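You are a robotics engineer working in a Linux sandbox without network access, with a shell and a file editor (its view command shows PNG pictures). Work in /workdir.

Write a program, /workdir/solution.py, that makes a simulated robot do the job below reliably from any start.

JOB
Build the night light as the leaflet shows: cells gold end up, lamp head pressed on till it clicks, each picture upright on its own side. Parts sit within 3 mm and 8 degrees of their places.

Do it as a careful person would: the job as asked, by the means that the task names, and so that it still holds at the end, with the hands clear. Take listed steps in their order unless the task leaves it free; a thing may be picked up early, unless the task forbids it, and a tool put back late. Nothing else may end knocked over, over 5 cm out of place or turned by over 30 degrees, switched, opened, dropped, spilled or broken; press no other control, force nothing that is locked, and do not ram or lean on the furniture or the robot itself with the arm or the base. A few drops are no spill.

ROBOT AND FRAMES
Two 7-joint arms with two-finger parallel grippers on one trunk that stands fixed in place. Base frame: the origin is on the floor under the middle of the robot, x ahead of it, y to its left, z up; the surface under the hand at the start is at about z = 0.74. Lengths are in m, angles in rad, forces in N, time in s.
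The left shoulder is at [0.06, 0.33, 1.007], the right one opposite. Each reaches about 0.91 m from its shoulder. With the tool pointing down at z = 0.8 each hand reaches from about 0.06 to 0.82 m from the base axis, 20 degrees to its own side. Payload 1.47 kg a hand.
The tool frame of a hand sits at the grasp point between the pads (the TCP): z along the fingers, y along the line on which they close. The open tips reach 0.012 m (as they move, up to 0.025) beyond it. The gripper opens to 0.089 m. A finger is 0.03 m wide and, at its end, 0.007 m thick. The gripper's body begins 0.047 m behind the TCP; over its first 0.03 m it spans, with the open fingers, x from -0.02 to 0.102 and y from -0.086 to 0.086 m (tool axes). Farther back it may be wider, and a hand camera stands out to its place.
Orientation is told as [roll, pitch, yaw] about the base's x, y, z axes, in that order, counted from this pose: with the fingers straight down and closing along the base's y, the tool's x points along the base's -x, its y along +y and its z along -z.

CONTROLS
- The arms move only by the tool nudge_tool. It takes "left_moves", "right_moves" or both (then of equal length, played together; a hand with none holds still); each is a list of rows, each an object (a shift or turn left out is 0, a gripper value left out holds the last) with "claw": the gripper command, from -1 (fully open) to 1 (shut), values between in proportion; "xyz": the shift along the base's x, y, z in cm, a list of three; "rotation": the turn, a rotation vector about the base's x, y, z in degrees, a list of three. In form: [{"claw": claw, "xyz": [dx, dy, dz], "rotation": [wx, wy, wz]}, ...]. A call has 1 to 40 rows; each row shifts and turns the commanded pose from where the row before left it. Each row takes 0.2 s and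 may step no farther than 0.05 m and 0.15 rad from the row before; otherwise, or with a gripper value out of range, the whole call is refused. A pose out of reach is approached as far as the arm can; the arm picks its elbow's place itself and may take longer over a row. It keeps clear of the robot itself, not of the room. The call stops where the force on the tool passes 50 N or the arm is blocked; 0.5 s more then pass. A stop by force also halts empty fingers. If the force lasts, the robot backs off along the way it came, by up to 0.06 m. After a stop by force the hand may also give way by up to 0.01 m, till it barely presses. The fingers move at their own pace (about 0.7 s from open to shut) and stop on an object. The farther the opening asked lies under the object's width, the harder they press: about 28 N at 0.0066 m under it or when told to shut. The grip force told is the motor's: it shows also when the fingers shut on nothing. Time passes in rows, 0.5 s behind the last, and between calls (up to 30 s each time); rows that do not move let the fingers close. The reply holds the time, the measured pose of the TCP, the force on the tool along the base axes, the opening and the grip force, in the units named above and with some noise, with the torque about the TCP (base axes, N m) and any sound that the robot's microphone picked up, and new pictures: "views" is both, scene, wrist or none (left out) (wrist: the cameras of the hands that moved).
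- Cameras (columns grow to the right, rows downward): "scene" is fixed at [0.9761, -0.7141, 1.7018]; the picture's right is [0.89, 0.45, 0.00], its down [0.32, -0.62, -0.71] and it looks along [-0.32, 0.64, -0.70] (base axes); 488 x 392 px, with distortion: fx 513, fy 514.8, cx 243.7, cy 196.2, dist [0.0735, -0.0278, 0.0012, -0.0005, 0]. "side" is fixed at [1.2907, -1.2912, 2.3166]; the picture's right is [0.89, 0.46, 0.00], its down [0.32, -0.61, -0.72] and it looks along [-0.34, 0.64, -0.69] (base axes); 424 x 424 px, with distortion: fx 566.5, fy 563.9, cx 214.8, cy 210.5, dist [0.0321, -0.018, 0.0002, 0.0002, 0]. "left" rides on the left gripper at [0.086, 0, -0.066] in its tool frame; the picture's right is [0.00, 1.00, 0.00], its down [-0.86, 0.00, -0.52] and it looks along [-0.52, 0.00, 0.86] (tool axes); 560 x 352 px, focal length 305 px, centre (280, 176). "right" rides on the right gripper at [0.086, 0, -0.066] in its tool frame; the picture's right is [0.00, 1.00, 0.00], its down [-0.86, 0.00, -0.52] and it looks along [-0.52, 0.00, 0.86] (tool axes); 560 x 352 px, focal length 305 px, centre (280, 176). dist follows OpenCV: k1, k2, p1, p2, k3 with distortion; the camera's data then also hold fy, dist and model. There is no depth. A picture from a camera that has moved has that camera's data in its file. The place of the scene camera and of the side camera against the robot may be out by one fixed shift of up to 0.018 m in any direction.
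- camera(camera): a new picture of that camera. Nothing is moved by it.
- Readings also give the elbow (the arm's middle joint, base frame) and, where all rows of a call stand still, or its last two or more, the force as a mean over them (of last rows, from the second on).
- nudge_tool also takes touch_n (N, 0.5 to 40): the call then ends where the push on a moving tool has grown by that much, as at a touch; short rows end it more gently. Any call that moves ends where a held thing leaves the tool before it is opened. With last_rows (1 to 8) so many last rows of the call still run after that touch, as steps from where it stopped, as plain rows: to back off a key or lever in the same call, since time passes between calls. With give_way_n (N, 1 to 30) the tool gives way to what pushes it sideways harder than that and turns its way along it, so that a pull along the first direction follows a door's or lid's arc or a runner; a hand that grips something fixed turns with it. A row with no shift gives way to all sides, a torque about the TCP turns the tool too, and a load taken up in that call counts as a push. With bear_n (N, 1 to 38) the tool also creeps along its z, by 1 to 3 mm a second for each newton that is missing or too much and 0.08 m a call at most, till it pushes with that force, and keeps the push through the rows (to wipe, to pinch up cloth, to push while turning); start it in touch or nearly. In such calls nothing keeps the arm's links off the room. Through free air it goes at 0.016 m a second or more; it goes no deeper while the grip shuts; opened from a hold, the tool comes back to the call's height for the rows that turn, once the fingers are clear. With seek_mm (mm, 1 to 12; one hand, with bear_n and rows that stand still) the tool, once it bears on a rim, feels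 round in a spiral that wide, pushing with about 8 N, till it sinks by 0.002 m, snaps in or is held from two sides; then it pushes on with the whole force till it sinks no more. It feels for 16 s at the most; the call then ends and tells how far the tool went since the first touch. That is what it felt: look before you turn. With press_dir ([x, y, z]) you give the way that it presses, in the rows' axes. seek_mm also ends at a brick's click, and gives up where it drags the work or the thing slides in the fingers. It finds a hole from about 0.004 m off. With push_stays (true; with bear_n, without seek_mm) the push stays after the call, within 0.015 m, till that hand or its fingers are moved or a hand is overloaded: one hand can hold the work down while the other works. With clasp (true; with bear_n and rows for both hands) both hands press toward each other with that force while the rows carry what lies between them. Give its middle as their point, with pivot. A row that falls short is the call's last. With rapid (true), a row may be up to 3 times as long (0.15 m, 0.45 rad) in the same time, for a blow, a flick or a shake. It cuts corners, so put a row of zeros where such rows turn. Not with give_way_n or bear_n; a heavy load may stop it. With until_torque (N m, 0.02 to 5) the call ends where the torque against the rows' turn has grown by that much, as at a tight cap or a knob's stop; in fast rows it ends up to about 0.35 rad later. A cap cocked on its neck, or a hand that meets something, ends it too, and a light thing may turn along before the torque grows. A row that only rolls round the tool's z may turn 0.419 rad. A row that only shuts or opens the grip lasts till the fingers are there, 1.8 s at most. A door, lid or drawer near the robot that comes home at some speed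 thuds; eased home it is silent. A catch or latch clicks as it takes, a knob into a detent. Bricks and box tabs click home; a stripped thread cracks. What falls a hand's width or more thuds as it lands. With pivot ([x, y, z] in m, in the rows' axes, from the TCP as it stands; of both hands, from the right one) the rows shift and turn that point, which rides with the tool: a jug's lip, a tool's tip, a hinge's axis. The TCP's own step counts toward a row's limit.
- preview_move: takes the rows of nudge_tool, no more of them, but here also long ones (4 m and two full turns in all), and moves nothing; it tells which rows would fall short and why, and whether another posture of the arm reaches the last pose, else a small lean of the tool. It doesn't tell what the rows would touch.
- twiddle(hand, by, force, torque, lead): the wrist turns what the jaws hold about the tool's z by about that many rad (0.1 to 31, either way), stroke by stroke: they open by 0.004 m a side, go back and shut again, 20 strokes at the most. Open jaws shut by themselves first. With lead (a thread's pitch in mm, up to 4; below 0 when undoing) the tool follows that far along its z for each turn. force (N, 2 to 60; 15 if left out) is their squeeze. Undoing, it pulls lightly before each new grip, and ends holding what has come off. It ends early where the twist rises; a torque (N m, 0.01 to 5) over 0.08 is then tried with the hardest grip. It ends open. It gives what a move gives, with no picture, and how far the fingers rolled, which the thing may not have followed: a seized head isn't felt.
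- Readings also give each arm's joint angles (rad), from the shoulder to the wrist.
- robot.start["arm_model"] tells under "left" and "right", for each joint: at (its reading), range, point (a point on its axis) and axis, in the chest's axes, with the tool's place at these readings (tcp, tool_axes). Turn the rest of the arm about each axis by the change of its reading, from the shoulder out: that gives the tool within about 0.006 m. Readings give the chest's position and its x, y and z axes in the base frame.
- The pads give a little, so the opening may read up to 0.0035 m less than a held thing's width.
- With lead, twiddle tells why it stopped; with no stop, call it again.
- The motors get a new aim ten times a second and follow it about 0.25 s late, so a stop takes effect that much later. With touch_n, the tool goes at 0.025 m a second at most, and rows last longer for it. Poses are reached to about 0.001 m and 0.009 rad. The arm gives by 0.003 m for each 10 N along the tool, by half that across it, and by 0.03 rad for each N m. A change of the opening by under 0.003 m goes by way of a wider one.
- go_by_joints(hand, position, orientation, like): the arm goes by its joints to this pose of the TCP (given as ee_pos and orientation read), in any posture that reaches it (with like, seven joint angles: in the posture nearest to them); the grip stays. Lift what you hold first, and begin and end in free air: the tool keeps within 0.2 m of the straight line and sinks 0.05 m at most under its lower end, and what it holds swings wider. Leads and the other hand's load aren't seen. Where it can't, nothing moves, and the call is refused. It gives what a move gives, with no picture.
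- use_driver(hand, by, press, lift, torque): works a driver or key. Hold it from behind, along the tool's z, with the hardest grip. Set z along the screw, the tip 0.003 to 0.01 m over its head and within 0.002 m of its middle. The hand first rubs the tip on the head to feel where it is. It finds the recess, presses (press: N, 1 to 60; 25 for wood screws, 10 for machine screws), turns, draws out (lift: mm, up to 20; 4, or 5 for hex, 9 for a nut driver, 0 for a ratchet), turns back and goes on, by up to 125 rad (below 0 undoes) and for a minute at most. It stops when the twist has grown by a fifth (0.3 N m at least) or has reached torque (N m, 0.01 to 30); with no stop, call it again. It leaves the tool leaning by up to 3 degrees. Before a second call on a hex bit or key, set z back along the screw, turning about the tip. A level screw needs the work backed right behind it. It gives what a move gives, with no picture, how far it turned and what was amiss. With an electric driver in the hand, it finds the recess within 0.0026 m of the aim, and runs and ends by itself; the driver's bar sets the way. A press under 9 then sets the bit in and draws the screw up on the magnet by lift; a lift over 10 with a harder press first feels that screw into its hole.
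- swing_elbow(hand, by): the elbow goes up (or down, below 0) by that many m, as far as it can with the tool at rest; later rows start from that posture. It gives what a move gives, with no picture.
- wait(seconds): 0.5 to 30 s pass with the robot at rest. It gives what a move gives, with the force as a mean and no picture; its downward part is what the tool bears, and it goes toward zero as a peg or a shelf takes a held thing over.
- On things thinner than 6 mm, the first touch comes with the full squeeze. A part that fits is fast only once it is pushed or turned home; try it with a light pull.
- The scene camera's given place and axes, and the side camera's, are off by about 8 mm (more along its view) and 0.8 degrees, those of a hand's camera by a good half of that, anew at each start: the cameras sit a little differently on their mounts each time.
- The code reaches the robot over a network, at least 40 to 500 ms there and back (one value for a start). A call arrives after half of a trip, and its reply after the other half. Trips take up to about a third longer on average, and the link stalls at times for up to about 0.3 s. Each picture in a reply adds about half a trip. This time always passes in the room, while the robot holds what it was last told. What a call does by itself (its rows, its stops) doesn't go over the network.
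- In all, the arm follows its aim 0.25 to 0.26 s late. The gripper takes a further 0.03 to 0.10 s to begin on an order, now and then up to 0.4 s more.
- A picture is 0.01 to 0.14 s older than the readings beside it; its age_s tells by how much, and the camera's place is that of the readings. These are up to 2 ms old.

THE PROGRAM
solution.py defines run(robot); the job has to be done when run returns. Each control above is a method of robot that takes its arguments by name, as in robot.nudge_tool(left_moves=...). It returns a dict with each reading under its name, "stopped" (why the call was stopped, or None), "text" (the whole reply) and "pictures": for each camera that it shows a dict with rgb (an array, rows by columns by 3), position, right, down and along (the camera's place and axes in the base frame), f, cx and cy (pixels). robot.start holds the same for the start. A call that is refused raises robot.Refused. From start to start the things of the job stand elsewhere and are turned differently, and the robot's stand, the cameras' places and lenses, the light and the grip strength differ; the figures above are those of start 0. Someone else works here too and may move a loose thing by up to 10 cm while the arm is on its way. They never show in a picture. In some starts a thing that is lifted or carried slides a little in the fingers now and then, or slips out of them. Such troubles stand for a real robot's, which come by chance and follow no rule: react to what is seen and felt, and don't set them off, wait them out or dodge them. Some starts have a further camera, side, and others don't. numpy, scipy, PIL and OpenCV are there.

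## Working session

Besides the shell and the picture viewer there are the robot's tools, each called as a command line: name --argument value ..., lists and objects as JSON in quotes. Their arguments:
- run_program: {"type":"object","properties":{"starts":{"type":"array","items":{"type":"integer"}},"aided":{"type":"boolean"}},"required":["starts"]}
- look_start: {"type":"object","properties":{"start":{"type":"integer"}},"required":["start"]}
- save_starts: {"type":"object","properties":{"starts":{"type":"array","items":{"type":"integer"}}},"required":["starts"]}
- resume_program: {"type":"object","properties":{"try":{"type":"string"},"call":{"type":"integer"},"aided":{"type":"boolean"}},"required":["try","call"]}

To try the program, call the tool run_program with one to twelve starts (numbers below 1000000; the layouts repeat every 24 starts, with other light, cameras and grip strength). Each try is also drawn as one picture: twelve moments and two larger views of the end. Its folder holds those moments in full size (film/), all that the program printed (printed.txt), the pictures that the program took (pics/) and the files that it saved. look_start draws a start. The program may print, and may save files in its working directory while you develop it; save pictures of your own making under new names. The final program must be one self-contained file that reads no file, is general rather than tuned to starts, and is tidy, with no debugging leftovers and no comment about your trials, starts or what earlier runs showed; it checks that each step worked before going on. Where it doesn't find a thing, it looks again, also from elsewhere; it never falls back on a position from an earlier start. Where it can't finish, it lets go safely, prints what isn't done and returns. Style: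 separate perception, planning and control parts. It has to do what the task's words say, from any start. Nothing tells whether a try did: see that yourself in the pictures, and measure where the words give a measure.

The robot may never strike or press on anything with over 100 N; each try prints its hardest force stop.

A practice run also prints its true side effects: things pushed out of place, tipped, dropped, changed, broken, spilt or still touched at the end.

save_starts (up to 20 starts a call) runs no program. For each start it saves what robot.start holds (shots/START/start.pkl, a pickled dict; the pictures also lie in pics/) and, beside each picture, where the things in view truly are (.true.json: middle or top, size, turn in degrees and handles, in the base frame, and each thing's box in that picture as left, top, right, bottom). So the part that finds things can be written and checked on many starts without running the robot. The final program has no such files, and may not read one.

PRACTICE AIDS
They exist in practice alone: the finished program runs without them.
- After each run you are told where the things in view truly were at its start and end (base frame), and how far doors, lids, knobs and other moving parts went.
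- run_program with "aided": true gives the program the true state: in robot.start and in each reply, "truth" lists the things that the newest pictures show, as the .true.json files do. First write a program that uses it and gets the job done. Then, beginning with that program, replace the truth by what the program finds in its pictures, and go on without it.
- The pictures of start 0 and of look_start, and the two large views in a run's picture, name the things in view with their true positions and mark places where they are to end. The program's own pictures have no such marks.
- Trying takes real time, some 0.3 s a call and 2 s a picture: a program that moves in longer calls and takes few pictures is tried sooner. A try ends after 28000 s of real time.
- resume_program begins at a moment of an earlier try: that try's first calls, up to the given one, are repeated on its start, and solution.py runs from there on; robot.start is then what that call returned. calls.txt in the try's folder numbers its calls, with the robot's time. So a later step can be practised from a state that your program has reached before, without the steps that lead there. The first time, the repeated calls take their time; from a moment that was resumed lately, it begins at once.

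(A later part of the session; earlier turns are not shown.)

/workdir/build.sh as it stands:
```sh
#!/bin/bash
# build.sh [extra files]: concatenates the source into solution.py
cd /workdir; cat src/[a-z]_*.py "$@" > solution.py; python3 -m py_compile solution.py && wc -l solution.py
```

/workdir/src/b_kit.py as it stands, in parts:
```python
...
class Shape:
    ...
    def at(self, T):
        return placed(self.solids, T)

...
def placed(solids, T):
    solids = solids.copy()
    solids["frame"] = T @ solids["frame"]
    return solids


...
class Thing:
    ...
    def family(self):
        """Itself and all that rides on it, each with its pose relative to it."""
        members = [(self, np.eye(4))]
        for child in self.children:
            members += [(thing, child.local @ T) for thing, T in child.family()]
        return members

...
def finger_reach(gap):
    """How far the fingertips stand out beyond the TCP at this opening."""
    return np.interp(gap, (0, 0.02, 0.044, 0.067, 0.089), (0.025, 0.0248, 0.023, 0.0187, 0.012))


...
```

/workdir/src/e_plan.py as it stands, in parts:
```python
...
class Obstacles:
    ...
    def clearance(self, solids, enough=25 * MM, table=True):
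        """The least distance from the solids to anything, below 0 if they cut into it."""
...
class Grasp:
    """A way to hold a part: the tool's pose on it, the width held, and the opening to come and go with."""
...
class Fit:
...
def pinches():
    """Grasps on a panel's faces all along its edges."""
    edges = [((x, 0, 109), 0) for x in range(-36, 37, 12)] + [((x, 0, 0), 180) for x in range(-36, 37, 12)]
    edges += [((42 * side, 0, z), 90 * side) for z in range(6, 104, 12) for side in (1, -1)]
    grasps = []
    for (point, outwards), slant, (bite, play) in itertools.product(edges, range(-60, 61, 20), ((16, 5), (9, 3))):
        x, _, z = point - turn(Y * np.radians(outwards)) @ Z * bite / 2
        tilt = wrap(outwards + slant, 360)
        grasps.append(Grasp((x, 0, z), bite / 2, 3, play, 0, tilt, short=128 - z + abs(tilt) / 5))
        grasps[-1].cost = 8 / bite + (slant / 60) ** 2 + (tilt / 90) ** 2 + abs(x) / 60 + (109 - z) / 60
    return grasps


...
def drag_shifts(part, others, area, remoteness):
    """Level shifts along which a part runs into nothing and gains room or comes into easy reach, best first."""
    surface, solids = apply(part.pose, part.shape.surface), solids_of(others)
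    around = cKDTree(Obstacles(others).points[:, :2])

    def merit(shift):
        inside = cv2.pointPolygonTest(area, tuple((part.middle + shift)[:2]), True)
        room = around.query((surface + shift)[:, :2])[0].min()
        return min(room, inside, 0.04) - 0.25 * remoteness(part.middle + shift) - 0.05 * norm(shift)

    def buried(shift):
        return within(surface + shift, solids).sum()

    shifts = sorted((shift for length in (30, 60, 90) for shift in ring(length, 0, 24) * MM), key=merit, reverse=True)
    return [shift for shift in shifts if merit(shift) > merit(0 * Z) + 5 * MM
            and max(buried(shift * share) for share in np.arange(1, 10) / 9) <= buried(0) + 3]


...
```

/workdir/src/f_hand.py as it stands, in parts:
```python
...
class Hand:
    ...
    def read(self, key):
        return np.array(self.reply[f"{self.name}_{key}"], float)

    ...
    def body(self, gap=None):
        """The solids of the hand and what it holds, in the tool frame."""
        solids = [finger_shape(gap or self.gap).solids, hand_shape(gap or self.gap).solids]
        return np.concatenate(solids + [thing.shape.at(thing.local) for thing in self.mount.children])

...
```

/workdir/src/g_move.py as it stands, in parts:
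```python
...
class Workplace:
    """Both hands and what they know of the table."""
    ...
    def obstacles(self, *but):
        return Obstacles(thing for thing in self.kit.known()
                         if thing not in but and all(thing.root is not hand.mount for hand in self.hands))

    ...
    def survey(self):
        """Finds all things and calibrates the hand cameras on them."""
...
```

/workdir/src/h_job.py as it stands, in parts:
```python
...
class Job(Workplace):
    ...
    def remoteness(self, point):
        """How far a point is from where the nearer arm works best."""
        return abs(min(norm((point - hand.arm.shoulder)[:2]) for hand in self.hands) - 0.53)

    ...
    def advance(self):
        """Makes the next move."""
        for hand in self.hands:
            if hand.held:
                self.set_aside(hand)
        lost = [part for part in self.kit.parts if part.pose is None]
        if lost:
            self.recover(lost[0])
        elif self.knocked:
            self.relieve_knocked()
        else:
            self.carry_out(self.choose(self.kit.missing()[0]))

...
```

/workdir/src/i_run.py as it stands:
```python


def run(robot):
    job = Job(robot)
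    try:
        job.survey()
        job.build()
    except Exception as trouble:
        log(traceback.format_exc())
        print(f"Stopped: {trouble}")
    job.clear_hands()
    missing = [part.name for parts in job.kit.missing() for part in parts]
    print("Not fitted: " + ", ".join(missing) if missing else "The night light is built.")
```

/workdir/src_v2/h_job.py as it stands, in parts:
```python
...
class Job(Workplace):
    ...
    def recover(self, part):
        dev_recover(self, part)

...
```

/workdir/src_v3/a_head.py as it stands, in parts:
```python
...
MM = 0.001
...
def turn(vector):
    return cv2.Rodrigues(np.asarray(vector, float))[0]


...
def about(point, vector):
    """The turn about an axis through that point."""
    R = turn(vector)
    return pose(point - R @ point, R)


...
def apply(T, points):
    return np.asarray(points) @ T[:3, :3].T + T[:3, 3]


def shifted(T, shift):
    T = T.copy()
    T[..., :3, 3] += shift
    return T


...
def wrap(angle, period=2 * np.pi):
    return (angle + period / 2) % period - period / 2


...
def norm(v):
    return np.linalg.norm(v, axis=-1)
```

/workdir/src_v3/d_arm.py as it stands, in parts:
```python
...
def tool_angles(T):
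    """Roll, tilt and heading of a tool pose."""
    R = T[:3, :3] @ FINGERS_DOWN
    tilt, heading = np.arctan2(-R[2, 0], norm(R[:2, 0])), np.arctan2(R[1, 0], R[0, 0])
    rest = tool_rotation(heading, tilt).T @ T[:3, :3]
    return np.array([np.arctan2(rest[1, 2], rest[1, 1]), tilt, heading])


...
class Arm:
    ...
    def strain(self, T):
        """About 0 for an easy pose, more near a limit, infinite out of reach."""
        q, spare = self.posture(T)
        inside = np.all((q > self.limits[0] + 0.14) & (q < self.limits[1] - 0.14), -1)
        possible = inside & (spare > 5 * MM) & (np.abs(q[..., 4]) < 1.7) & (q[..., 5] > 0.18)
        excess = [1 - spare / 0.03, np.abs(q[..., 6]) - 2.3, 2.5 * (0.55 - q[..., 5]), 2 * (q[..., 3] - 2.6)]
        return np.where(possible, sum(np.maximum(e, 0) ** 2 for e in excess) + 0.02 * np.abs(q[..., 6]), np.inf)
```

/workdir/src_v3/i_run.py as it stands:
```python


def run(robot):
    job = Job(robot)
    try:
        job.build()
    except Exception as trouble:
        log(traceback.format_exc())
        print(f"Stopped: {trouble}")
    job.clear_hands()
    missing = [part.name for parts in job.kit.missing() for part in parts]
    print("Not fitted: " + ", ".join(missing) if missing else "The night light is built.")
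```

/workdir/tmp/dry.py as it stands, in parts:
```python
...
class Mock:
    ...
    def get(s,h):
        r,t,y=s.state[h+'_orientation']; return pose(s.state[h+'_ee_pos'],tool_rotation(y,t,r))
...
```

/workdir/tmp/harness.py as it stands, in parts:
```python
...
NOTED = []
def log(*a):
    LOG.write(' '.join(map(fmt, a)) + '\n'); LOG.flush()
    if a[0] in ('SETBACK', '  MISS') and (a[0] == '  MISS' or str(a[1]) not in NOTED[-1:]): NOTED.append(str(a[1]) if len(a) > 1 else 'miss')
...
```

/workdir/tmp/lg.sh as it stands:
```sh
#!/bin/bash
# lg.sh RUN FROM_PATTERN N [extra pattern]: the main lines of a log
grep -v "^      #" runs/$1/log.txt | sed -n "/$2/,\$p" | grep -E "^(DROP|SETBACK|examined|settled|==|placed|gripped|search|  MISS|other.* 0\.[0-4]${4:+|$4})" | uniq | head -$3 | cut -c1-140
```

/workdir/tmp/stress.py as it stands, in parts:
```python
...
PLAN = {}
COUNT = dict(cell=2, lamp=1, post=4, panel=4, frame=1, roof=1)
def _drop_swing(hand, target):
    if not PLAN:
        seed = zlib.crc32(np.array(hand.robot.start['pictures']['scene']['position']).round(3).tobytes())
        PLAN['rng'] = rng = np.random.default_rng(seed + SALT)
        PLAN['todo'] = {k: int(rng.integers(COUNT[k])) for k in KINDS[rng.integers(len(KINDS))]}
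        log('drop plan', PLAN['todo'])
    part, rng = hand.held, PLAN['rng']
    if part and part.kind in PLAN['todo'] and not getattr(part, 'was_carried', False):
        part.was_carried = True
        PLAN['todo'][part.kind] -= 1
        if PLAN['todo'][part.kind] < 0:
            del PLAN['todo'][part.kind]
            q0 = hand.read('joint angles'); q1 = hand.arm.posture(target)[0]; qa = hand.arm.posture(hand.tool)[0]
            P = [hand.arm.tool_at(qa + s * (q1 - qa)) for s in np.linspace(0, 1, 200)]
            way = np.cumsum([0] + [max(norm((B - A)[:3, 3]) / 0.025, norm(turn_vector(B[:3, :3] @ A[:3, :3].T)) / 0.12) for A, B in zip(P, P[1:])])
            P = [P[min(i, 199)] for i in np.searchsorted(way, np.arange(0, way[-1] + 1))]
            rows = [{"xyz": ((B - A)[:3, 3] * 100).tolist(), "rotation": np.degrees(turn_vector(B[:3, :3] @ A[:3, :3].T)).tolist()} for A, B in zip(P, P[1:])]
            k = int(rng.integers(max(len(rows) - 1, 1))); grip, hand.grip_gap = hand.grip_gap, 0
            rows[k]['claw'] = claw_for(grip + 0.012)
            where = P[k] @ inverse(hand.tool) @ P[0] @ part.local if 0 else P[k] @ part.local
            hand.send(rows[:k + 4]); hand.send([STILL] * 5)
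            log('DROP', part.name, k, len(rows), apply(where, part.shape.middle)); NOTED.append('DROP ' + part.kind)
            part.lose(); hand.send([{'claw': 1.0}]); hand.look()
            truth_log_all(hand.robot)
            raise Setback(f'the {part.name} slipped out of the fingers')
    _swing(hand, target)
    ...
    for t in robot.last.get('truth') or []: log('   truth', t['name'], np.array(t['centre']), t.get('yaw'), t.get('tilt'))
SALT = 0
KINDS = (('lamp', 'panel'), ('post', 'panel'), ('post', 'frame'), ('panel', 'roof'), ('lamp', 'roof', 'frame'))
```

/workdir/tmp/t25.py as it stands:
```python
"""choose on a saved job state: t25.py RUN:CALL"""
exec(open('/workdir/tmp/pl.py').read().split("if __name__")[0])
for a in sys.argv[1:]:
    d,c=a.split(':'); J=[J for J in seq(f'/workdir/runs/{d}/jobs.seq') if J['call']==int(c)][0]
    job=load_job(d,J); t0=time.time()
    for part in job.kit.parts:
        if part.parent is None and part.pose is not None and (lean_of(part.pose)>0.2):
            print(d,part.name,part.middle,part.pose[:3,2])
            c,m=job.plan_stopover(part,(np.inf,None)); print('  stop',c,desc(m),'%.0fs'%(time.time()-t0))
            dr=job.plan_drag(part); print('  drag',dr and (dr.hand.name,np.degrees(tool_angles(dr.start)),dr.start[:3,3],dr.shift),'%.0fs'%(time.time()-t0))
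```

View /workdir/tmp/m.png

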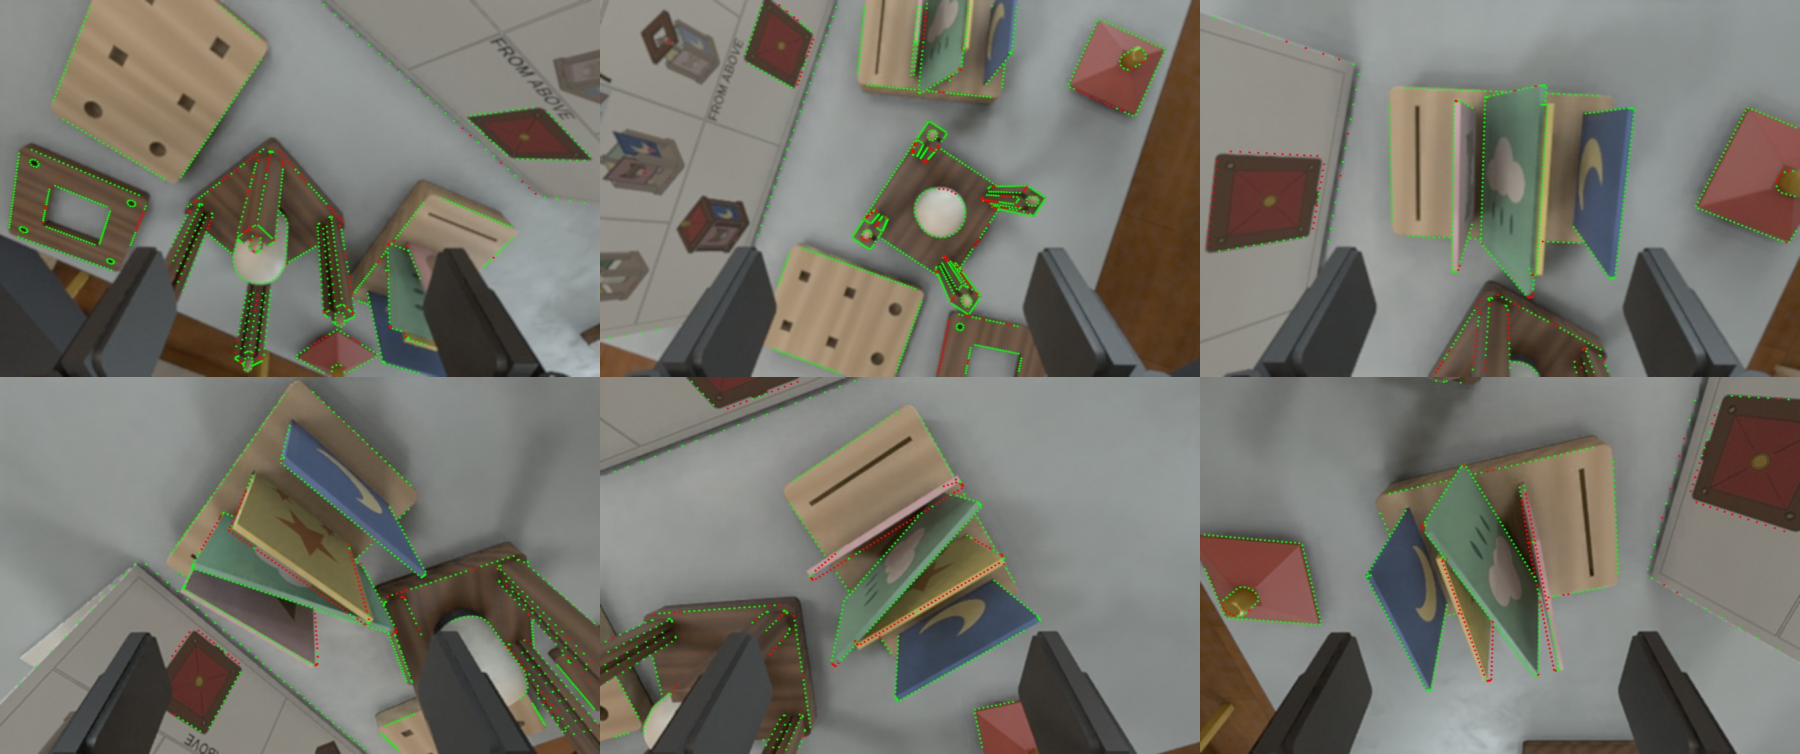

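```bash
cd /workdir; python3 - <<'E'
def sub(f,a,b,n=1):
    s=open(f).read(); assert s.count(a)>=1,(f,a); open(f,'w').write(s.replace(a,b,n))
P='src/e_plan.py'; J='src/h_job.py'
sub(P,'''    """Grasps on a panel's faces all along its edges."""
    edges = [((x, 0, 109), 0) for x in range(-36, 37, 12)] + [((x, 0, 0), 180) for x in range(-36, 37, 12)]
    edges += [((42 * side, 0, z), 90 * side) for z in range(6, 104, 12) for side in (1, -1)]
    grasps = []
    for (point, outwards), slant, (bite, play) in itertools.product(edges, range(-60, 61, 20), ((16, 5), (9, 3))):
        x, _, z = point - turn(Y * np.radians(outwards)) @ Z * bite / 2
        tilt = wrap(outwards + slant, 360)
        grasps.append(Grasp((x, 0, z), bite / 2, 3, play, 0, tilt, short=128 - z + abs(tilt) / 5))
        grasps[-1].cost = 8 / bite + (slant / 60) ** 2 + (tilt / 90) ** 2 + abs(x) / 60 + (109 - z) / 60
    return grasps
''','''    """Grasps on a panel's faces all along its edges, and with the side of the pads at its corners."""
    edges = [((x, 0, z), outwards, 0) for x in range(-36, 37, 12) for z, outwards in ((109, 0), (0, 180))]
    edges += [((42 * side, 0, z), 90 * side, 0) for z in range(6, 104, 12) for side in (1, -1)]
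    edges += [((38 * side, 0, z), outwards, side * sense * 11.5) for side in (1, -1) for z, outwards, sense in ((109, 0, 1), (0, 180, -1))]
    edges += [((42 * side, 0, z), 90 * side, side * sense * 11.5) for side in (1, -1) for z, sense in ((105, -1), (4, 1))]
    grasps = []
    for (point, outwards, offset), slant, (bite, play) in itertools.product(edges, range(-60, 61, 20), ((16, 5), (9, 3))):
        x, _, z = point - turn(Y * np.radians(outwards)) @ Z * bite / 2
        tilt = wrap(outwards + slant, 360)
        grasps.append(Grasp((x, 0, z), bite / 2, 3, play, 0, tilt, offset, short=128 - z + abs(tilt) / 5))
        grasps[-1].cost = 8 / bite + (slant / 60) ** 2 + (tilt / 90) ** 2 + (abs(x) + 109 - z + 5 * abs(offset)) / 60
    return grasps
''')
sub(P,'''        room = around.query((surface + shift)[:, :2])[0].min()
        return min(room, inside, 0.04) - 0.25 * remoteness(part.middle + shift) - 0.05 * norm(shift)
''','''        room = np.minimum(around.query((surface + shift)[:, :2])[0], 0.05).mean()
        return min(room, inside) - 0.25 * remoteness(part.middle + shift)
''')
sub(P,"merit(0 * Z) + 5 * MM","merit(0 * Z) + 3 * MM")
E
cat > tmp/t27.py <<'E'
exec(open('/workdir/tmp/dev.py').read())
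for g in pinches():
    c=apply(g.local,Z*(finger_reach(g.width)-4*MM))*1000
    if abs(round(np.degrees(tool_angles(g.local))[1])%90)<1 and g.opening<0.01 and (abs(c[0])>44 or c[2]>110 or c[2]<0 or (abs(c[0])>20 and abs(c[0])<30 and (c[2]>100 or c[2]<8))): print(c, g.local[:3,2])
E
python3 tmp/t27.py; python3 tmp/t25.py 016_start128:216 016_start124:216 016_start120:339
```

```text
[-24.   0. 104.] [ 0.  0. -1.]
[-24.   0.   5.] [0. 0. 1.]
[ 24.   0. 104.] [ 0.  0. -1.]
[24.  0.  5.] [0. 0. 1.]
[ 49.5   0.  104. ] [ 0.  0. -1.]
[49.5  0.   5. ] [0. 0. 1.]
[-49.5   0.  104. ] [ 0.  0. -1.]
[-49.5   0.    5. ] [0. 0. 1.]
[ 37.    0.  116.5] [-1.  0. -0.]
[37.   0.  -7.5] [-1.  0. -0.]
[-37.    0.  116.5] [ 1.  0. -0.]
[-37.    0.   -7.5] [ 1.  0. -0.]
016_start128 cloud panel [ 0.744 -0.042  0.764] [ 0.956 -0.046  0.289]
  stop inf None 5s
  drag ('left', array([-0., 40., 90.]), array([ 0.74 , -0.012,  0.793]), array([-0.008,  0.029,  0.   ])) 9s
016_start124 cloud panel [ 0.68  -0.031  0.809] [ 0.846 -0.533 -0.006]
  stop 12.864733680149405 right grasp [ 0. 70.  0.] at [43.  0. -5.] w0.003 tool [-22. -19. 155.] -> None [ 0.526 -0.078  0.775] [-0.895 -0.446  0.   ] 8s
  drag None 8s
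016_start120 moon panel [ 0.591 -0.018  0.801] [-0.98   0.201 -0.001]
  stop 12.791255989623568 right grasp [  0. -90.   0.] at [-39.   0.  -8.] w0.003 tool [-14.   0. 168.] -> None [ 0.564 -0.087  0.775] [-0.914 -0.405  0.   ] 4s
  drag None 4s
```

```bash
cd /workdir; ./build.sh tmp/harness.py tmp/resume.py
```

```text
2306 solution.py
```

resume_program --try "016_start128" --call 216

```text
start 128: the program crashed; ended at 450 s after 0 calls; force stops 0; side effects: none; picture: runs/017_start128/film.png
truly, at the start (base frame, m): night light base middle [0.599, -0.018, 0.759], turned -26.0 degrees; battery cell middle [0.434, 0.146, 0.77], turned -45.0 degrees; battery cell middle [0.476, 0.104, 0.77], turned -45.0 degrees; grooved post middle [0.473, 0.185, 0.812], turned -45.0 degrees; grooved post middle [0.515, 0.143, 0.812], turned -45.0 degrees; grooved post middle [0.512, 0.224, 0.812], turned -135.0 degrees; grooved post middle [0.554, 0.181, 0.812], turned 45.0 degrees; cat panel middle [0.785, -0.114, 0.8], turned -37.0 degrees; moon panel middle [0.737, -0.178, 0.8], turned -37.0 degrees; cloud panel middle [0.809, -0.082, 0.8], turned -37.0 degrees; star panel middle [0.761, -0.146, 0.8], turned -37.0 degrees; top frame middle [0.396, 0.035, 0.745], turned -41.0 degrees; lantern roof middle [0.66, -0.263, 0.764], turned 83.0 degrees; lamp head middle [0.461, -0.12, 0.771], turned -29.0 degrees; post holder middle [0.494, 0.163, 0.749], turned -45.0 degrees
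truly, at the end (base frame, m): night light base middle [0.599, -0.018, 0.759], turned -26.0 degrees; battery cell middle [0.592, -0.011, 0.784], turned -145.0 degrees; battery cell middle [0.607, -0.019, 0.784], turned 109.0 degrees; grooved post middle [0.577, 0.047, 0.813], turned -115.0 degrees; grooved post middle [0.536, -0.037, 0.813], turned -25.0 degrees; grooved post middle [0.715, 0.043, 0.749], turned -117.0 degrees; grooved post middle [0.621, -0.078, 0.813], turned 65.0 degrees; cat panel middle [0.785, -0.114, 0.8], turned -37.0 degrees; moon panel middle [0.737, -0.178, 0.8], turned -37.0 degrees; cloud panel middle [0.493, 0.043, 0.754], turned -105.0 degrees; star panel middle [0.761, -0.146, 0.8], turned -37.0 degrees; top frame middle [0.396, 0.035, 0.745], turned -41.0 degrees; lantern roof middle [0.66, -0.263, 0.764], turned 83.0 degrees; lamp head middle [0.599, -0.015, 0.802], turned -9.0 degrees; panel holder middle [0.773, -0.131, 0.755], turned -37.0 degrees; night light leaflet middle [0.847, 0.139, 0.873], turned -40.0 degrees
Traceback (most recent call last):
  File "solution.py", line 2290, in run
    log('resumed', d, J['call'], t)
                      ^
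UnboundLocalError: cannot access local variable 'J' where it is not associated with a value
```

```bash
cd /workdir
python3 - <<'E'
s=open('/workdir/tmp/stress.py').read()
s=s.replace("""        PLAN['todo'] = {k: int(rng.integers(COUNT[k])) for k in KINDS[rng.integers(len(KINDS))]}
""","""        PLAN['todo'] = dict(TODO)
        PLAN['fake'] = [FAKES[rng.integers(len(FAKES))], 0]
""").replace("""        PLAN['todo'][part.kind] -= 1
        if PLAN['todo'][part.kind] < 0:
            del PLAN['todo'][part.kind]
""","""        if rng.random() < PLAN['todo'][part.kind]:
""").replace("log('drop plan', PLAN['todo'])","log('drop plan', PLAN['todo'], PLAN['fake'])")
s=s[:s.index('SALT = 0')]+'''_travel = Workplace.travel
def _fake_travel(job, hand, target, watch=None):
    if watch and PLAN.get('fake') and watch.name == PLAN['fake'][0] and (PLAN['rng'].random() < 0.4 or watch in job.kit.parts):
        rng, others = PLAN['rng'], job.obstacles(*[t for t, _ in watch.family()])
        for _ in range(200):
            a = rng.random() * 6.28; D = shifted(about(watch.middle, Z * rng.uniform(-.3, .3)), rng.uniform(.03, .1) * np.array([np.cos(a), np.sin(a), 0]))
            if others.clearance(watch.shape.at(D @ watch.pose), table=False) > .01 and hand.arm.strain(D @ target) < 1 and others.clearance(placed(hand.body(), D @ target)) > .01:
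                log('FAKE move', watch.name, (D @ watch.pose - watch.pose)[:3, 3]); NOTED.append('FAKE ' + watch.name)
                watch.pose, target, PLAN['fake'] = D @ watch.pose, D @ target, None
                break
    _travel(job, hand, target, watch)
Workplace.travel = _fake_travel
SALT = 0
TODO = dict(panel=0.75, roof=1)
FAKES = ('base', 'base', 'post holder', 'panel holder', 'lamp', 'top frame')
'''
open('/workdir/tmp/stress2.py','w').write(s)
E
sed -i 's/\^(DROP|/^(DROP|FAKE|/' tmp/lg.sh; ./build.sh tmp/harness.py tmp/stress2.py; time python3 tmp/dry.py 19 23 2>&1 | tail -32 | cut -c1-150
```

```text
2324 solution.py
Traceback (most recent call last):
  File "/workdir/tmp/dry.py", line 51, in <module>
    for n in sys.argv[1:]: dry(int(n))
                           ~~~^^^^^^^^
  File "/workdir/tmp/dry.py", line 46, in dry
    try: job.build()
         ~~~~~~~~~^^
  File "/workdir/src/h_job.py", line 335, in build
    self.advance()
    ~~~~~~~~~~~~^^
  File "/workdir/src/h_job.py", line 322, in advance
    self.recover(lost[0])
    ~~~~~~~~~~~~^^^^^^^^^
  File "/workdir/src/g_move.py", line 158, in recover
    centre, views = apply(part.last_seen, part.shape.middle) * (1, 1, 0) + Z * TABLE, []
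                    ~~~~~^^^^^^^^^^^^^^^^^^^^^^^^^^^^^^^^^^^
  File "/workdir/src/a_head.py", line 63, in apply
    return np.asarray(points) @ T[:3, :3].T + T[:3, 3]
                                ~^^^^^^^^
TypeError: 'NoneType' object is not subscriptable
real	0m0.836s
user	0m0.829s
sys	0m0.114s
```

```bash
cd /workdir; python3 - <<'E'
def sub(f,a,b,n=1):
    s=open(f).read(); assert s.count(a)>=1,(f,a); open(f,'w').write(s.replace(a,b,n))
sub('src/i_run.py',"        job.survey()\n","")
sub('src/h_job.py','''        if lost:
            self.recover(lost[0])
''','''        if self.area is None:
            self.survey()
        elif lost:
            self.recover(lost[0])
''')
E
sed -n 20,52p tmp/dry.py; ./build.sh tmp/harness.py tmp/stress2.py; time python3 tmp/dry.py 19 23 2>&1 | tail -32 | cut -c1-150
```

```text
        s.state[h+'_ee_pos']=T[:3,3]; s.state[h+'_orientation']=tool_angles(T); s.state[h+'_joint angles']=s.arms[h].posture(T)[0]
        if s.arms[h].posture(T)[1]<.002: OUT.append('<<reach %.0f>>'%(s.arms[h].posture(T)[1]*1000))
    def nudge_tool(s,**kw):
        h='left' if 'left_moves' in kw else 'right'; T=s.get(h); s.calls+=1; s.looks+='views' in kw
        hand=s.job.hands[HANDS.index(h)]
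        for r in kw[h+'_moves']:
            T=pose(T[:3,3]+np.array(r.get('xyz',[0,0,0]))/100,turn(np.radians(r.get('rotation',[0.,0,0])))@T[:3,:3])
            if 'claw' in r: s.state[h+'_finger_gap']=max(.0445*(1-r['claw']),s.width if r['claw']==1 else 0)
        if 'touch_n' in kw and hand.held and sum(r['xyz'][2] for r in kw[h+'_moves'])<0 and 'rotation' not in r and s.short==0: T=shifted(T,Z*OVERSHOOT)
        s.set(h,T); return dict(s.state,stopped=None)
    def go_by_joints(s,hand,position,orientation,like):
        s.calls+=1; r,t,y=orientation; s.set(hand,pose(position,tool_rotation(y,t,r))); return dict(s.state,stopped=None)
def dry(n,change=None):
    OUT.clear(); rb=Mock(n); job=rb.job=Job(rb); kit=job.kit; truth=truth_poses(n); E=job.eyes
    if change: change(truth)
    def search(views,thing,c,r):
        thing.pose=([truth[k] for k in truth if getattr(kit,k) is thing]+[upright(3,3,TABLE)])[0]; return 1
    def sort(views):
        P=list(kit.panels.values()); kit.panels=dict(moon=P[0],star=P[1],cat=P[2],cloud=P[3])
        for k,p in kit.panels.items(): p.name=k+' panel'
        OUT.append('views%d/%d'%tuple(sum(v.camera is h.camera for v in views) for h in job.hands))
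    E.search=search; E.fit=E.locate=E.find_tab=E.find_grooves=lambda *a,**k:None; E.sort_panels=sort
    E.support=lambda *a:(1,100); E.refit=E.confidence=E.in_hand=E.calibrate=lambda *a:1; E.height_in_place=lambda *a:(0,1)
    pick=job.pick
    def p2(hand,part,grasp): rb.width=grasp.width; rb.short=grasp.short; pick(hand,part,grasp)
    job.pick=p2; t0=time.time()
    try: job.build()
    except Setback as e: OUT.append('FAIL')
    out=[o for i,o in enumerate(OUT) if i==0 or o!=OUT[i-1] or o[0]!='<']
    print(n,'%.0fs'%(time.time()-t0),rb.calls,rb.looks,' '.join(out),flush=True)
if __name__=='__main__':
    for n in sys.argv[1:]: dry(int(n))
2325 solution.py
19 14s 253 82 views8/5 ceL-12:0.3 ceL-0:0.5 laR-0:0.1 poR12:0.1 poR-0:0.1 poR12:0.1 poR-0:0.0 clR30e:2.4 stR12e:1.0 caR22e:1.3 moR12:0.2 toR-0:0.0 roR
23 13s 261 83 views6/5 ceL-12:0.4 ceL-0:0.5 laL-0:0.0 poL24:0.6 poL12:0.2 poL12:0.1 poL-0:0.0 clR24:0.7 stR12:0.2 caR-0:0.1 moR-0:0.1 toR-0:0.1 roR-0:
real	0m28.478s
user	0m28.543s
sys	0m0.142s
```

```bash
cd /workdir; (python3 tmp/dry.py 0 1 2 3 4 5 6 7 8 9 10 11 > tmp/o1.txt 2>&1 &) ; python3 tmp/dry.py 12 13 14 15 16 17 18 20 21 22 > tmp/o2.txt 2>&1; sleep 30; cat tmp/o1.txt tmp/o2.txt | cut -c1-190
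```

```text
0 18s 263 84 views8/5 ceL-12:0.2 ceR-0:0.6 laR-0:0.0 poL-0:0.1 poL-0:0.0 poL-0:0.0 poL-0:0.0 clR30e:1.5 stL24:0.6 caL24:1.0 moR12:0.3 toR-0:0.0 roR-0:0.0
1 25s 261 85 views8/5 ceL-12:0.2 ceL-0:0.5 laL-0:0.0 poL-0:0.1 poL-0:0.1 poL-0:0.0 poL-0:0.0 clL12:0.1 stR-0:0.1 caL12:0.2 moR-0:0.1 toR-0:0.0 roR-0:0.0
2 25s 263 85 views8/5 ceL-12:0.2 ceL-12:0.5 laL-0:0.0 poL-0:0.1 poL-0:0.1 poL-0:0.0 poL-0:0.0 clL24:0.7 stR12:0.2 caR24:0.7 moR-0:0.0 toR-0:0.0 roR-0:0.0
3 25s 257 84 views8/5 ceL-12:0.2 ceL-0:0.5 laL-0:0.0 poL-0:0.1 poL-0:0.1 poL-0:0.0 poL-0:0.0 clR27e:1.4 stL24:0.6 caL24:0.8 moR-0:0.2 toR-0:0.0 roR12:0.1
4 25s 261 85 views8/5 ceL-12:0.2 ceL-12:0.5 laL-0:0.0 poL-0:0.1 poL-0:0.1 poL-0:0.0 poL-0:0.0 clL12:0.2 stR-0:0.1 caL12:0.2 moR-0:0.1 toR-0:0.0 roR-0:0.0
5 26s 263 85 views8/5 ceL-12:0.2 ceL-12:0.5 laL-0:0.0 poL-0:0.1 poL-0:0.1 poL-0:0.0 poL-0:0.0 clL24:0.5 stL12:0.2 caL12:0.3 moR-0:0.1 toR-0:0.0 roR-0:0.0
6 17s 259 83 views8/5 ceL-12:0.2 ceR-0:0.6 laR-0:0.0 poL-0:0.1 poL-0:0.0 poL-0:0.0 poL-0:0.0 clR30e:1.7 stL24:0.6 caR22e:1.1 moR12:0.2 toR-0:0.0 roR-0:0.0
7 13s 264 85 views8/5 ceL-12:0.3 ceL-0:0.6 laL-0:0.0 poL-0:0.0 poL-0:0.0 poL-0:0.0 poL-0:0.0 clR-0:0.2 stR-0:0.1 caR-0:0.1 moR-0:0.1 toR-0:0.0 roR-0:0.0
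8 14s 259 84 views8/5 ceL-12:0.2 ceL-0:0.5 laL-0:0.0 poL12:0.2 poL-0:0.1 poL-0:0.0 poL-0:0.0 clR30e:1.5 stR12:0.3 caR24:0.9 moR12:0.2 toR-0:0.0 roR-0:0.0
9 15s 265 85 views8/5 ceL-12:0.3 ceR-0:0.6 laR-0:0.1 poL-0:0.1 poL-0:0.0 poL-0:0.0 poL-0:0.0 clL24:0.7 stL24:0.6 caL24:0.8 moR12:0.3 toR-0:0.0 roR-0:0.0
10 13s 261 85 views8/5 ceR-12:0.4 ceR-0:0.5 laR-0:0.0 poL-0:0.1 poL-0:0.0 poL-0:0.0 poL-0:0.0 stR-0:0.2 clL12:0.2 caL12:0.2 moL-0:0.1 toR-0:0.1 roR-0:0.0
11 13s 267 85 views8/5 ceL-12:0.3 ceL-0:0.5 laL-0:0.0 poL12:0.2 poL12:0.2 poL-0:0.1 poL-0:0.0 clR12:0.5 stR-0:0.1 caR-0:0.1 moR-0:0.1 toR-0:0.0 roR-0:0.0
12 15s 264 85 views8/5 ceL-12:0.4 ceL-0:0.5 laL-0:0.0 poL-0:0.1 poL-0:0.0 poL-0:0.0 poL-0:0.0 clR-0:0.2 stR-0:0.1 caR-0:0.1 moR-0:0.1 toR-0:0.0 roR-0:0.0
13 22s 256 83 views8/3 ceL24:1.2 ceL-0:0.8 laL-0:0.0 poL-12:0.2 poL-0:0.1 poL-0:0.1 poL-0:0.0 stL-0:0.1 clL-0:0.0 moL-0:0.1 caL-0:0.0 toL-0:0.3 roL-0:0.0
14 26s 259 83 views8/5 ceL-12:0.2 ceR-0:0.6 laR-0:0.0 poL-0:0.1 poL-0:0.1 poL-0:0.0 poL-0:0.0 clR30e:1.6 stL24:0.6 caR22e:1.1 moR12:0.2 toR-0:0.0 roR12:0.1
15 26s 258 83 views8/5 ceL-12:0.3 ceL-0:0.5 laR-0:0.1 poR12:0.2 poR12:0.1 poR-0:0.1 poR-0:0.0 clR30e:1.8 stR24:0.8 caR22e:1.0 moR12:0.2 toR-0:0.0 roR-0:0.0
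16 27s 261 83 views8/5 ceL-12:0.2 ceR-0:0.6 laR-0:0.0 poL-0:0.1 poL-0:0.0 poL-0:0.0 poL-0:0.0 clR27e:1.5 stR12:0.2 caR22e:1.1 moR-0:0.1 toR-0:0.0 roR-0:0.0
17 27s 260 84 views8/5 ceL-12:0.3 ceL-0:0.5 laL-0:0.0 poL12:0.2 poL12:0.2 poL-0:0.1 poL-0:0.0 clR22e:1.2 stR12:0.3 caR24:0.7 moR-0:0.1 toR-0:0.0 roR-0:0.1
18 15s 254 82 views8/5 ceL-12:0.2 ceL-0:0.5 laL-0:0.0 poL-0:0.1 poL-0:0.1 poL-0:0.0 poL-0:0.0 clR27e:1.4 stR12e:0.8 caR22e:1.1 moR-0:0.1 toR-0:0.0 roR-0:0.0
20 16s 255 82 views8/5 ceL-12:0.3 ceL-0:0.5 laR-0:0.1 poL24:0.7 poR-0:0.1 poL-0:0.1 poL-0:0.0 clR27e:1.6 stR12e:0.9 caR22e:1.1 moR12:0.2 toR-0:0.0 roR-0:0.0
21 15s 256 82 views8/5 ceL-12:0.3 ceL-0:0.5 laR-0:0.1 poR12:0.1 poL-0:0.1 poR-0:0.2 poR-0:0.0 clR27e:1.6 stR12e:0.8 caR22e:1.1 moR-0:0.2 toR-0:0.0 roR-0:0.0
22 13s 254 82 views8/5 ceL-12:0.2 ceL-0:0.5 laL-0:0.0 poL-0:0.1 poL-0:0.1 poL-0:0.1 poL-0:0.1 clR22e:1.1 stR12e:0.8 caR12e:0.8 moR-0:0.1 toR-0:0.0 roR-0:0.0
```

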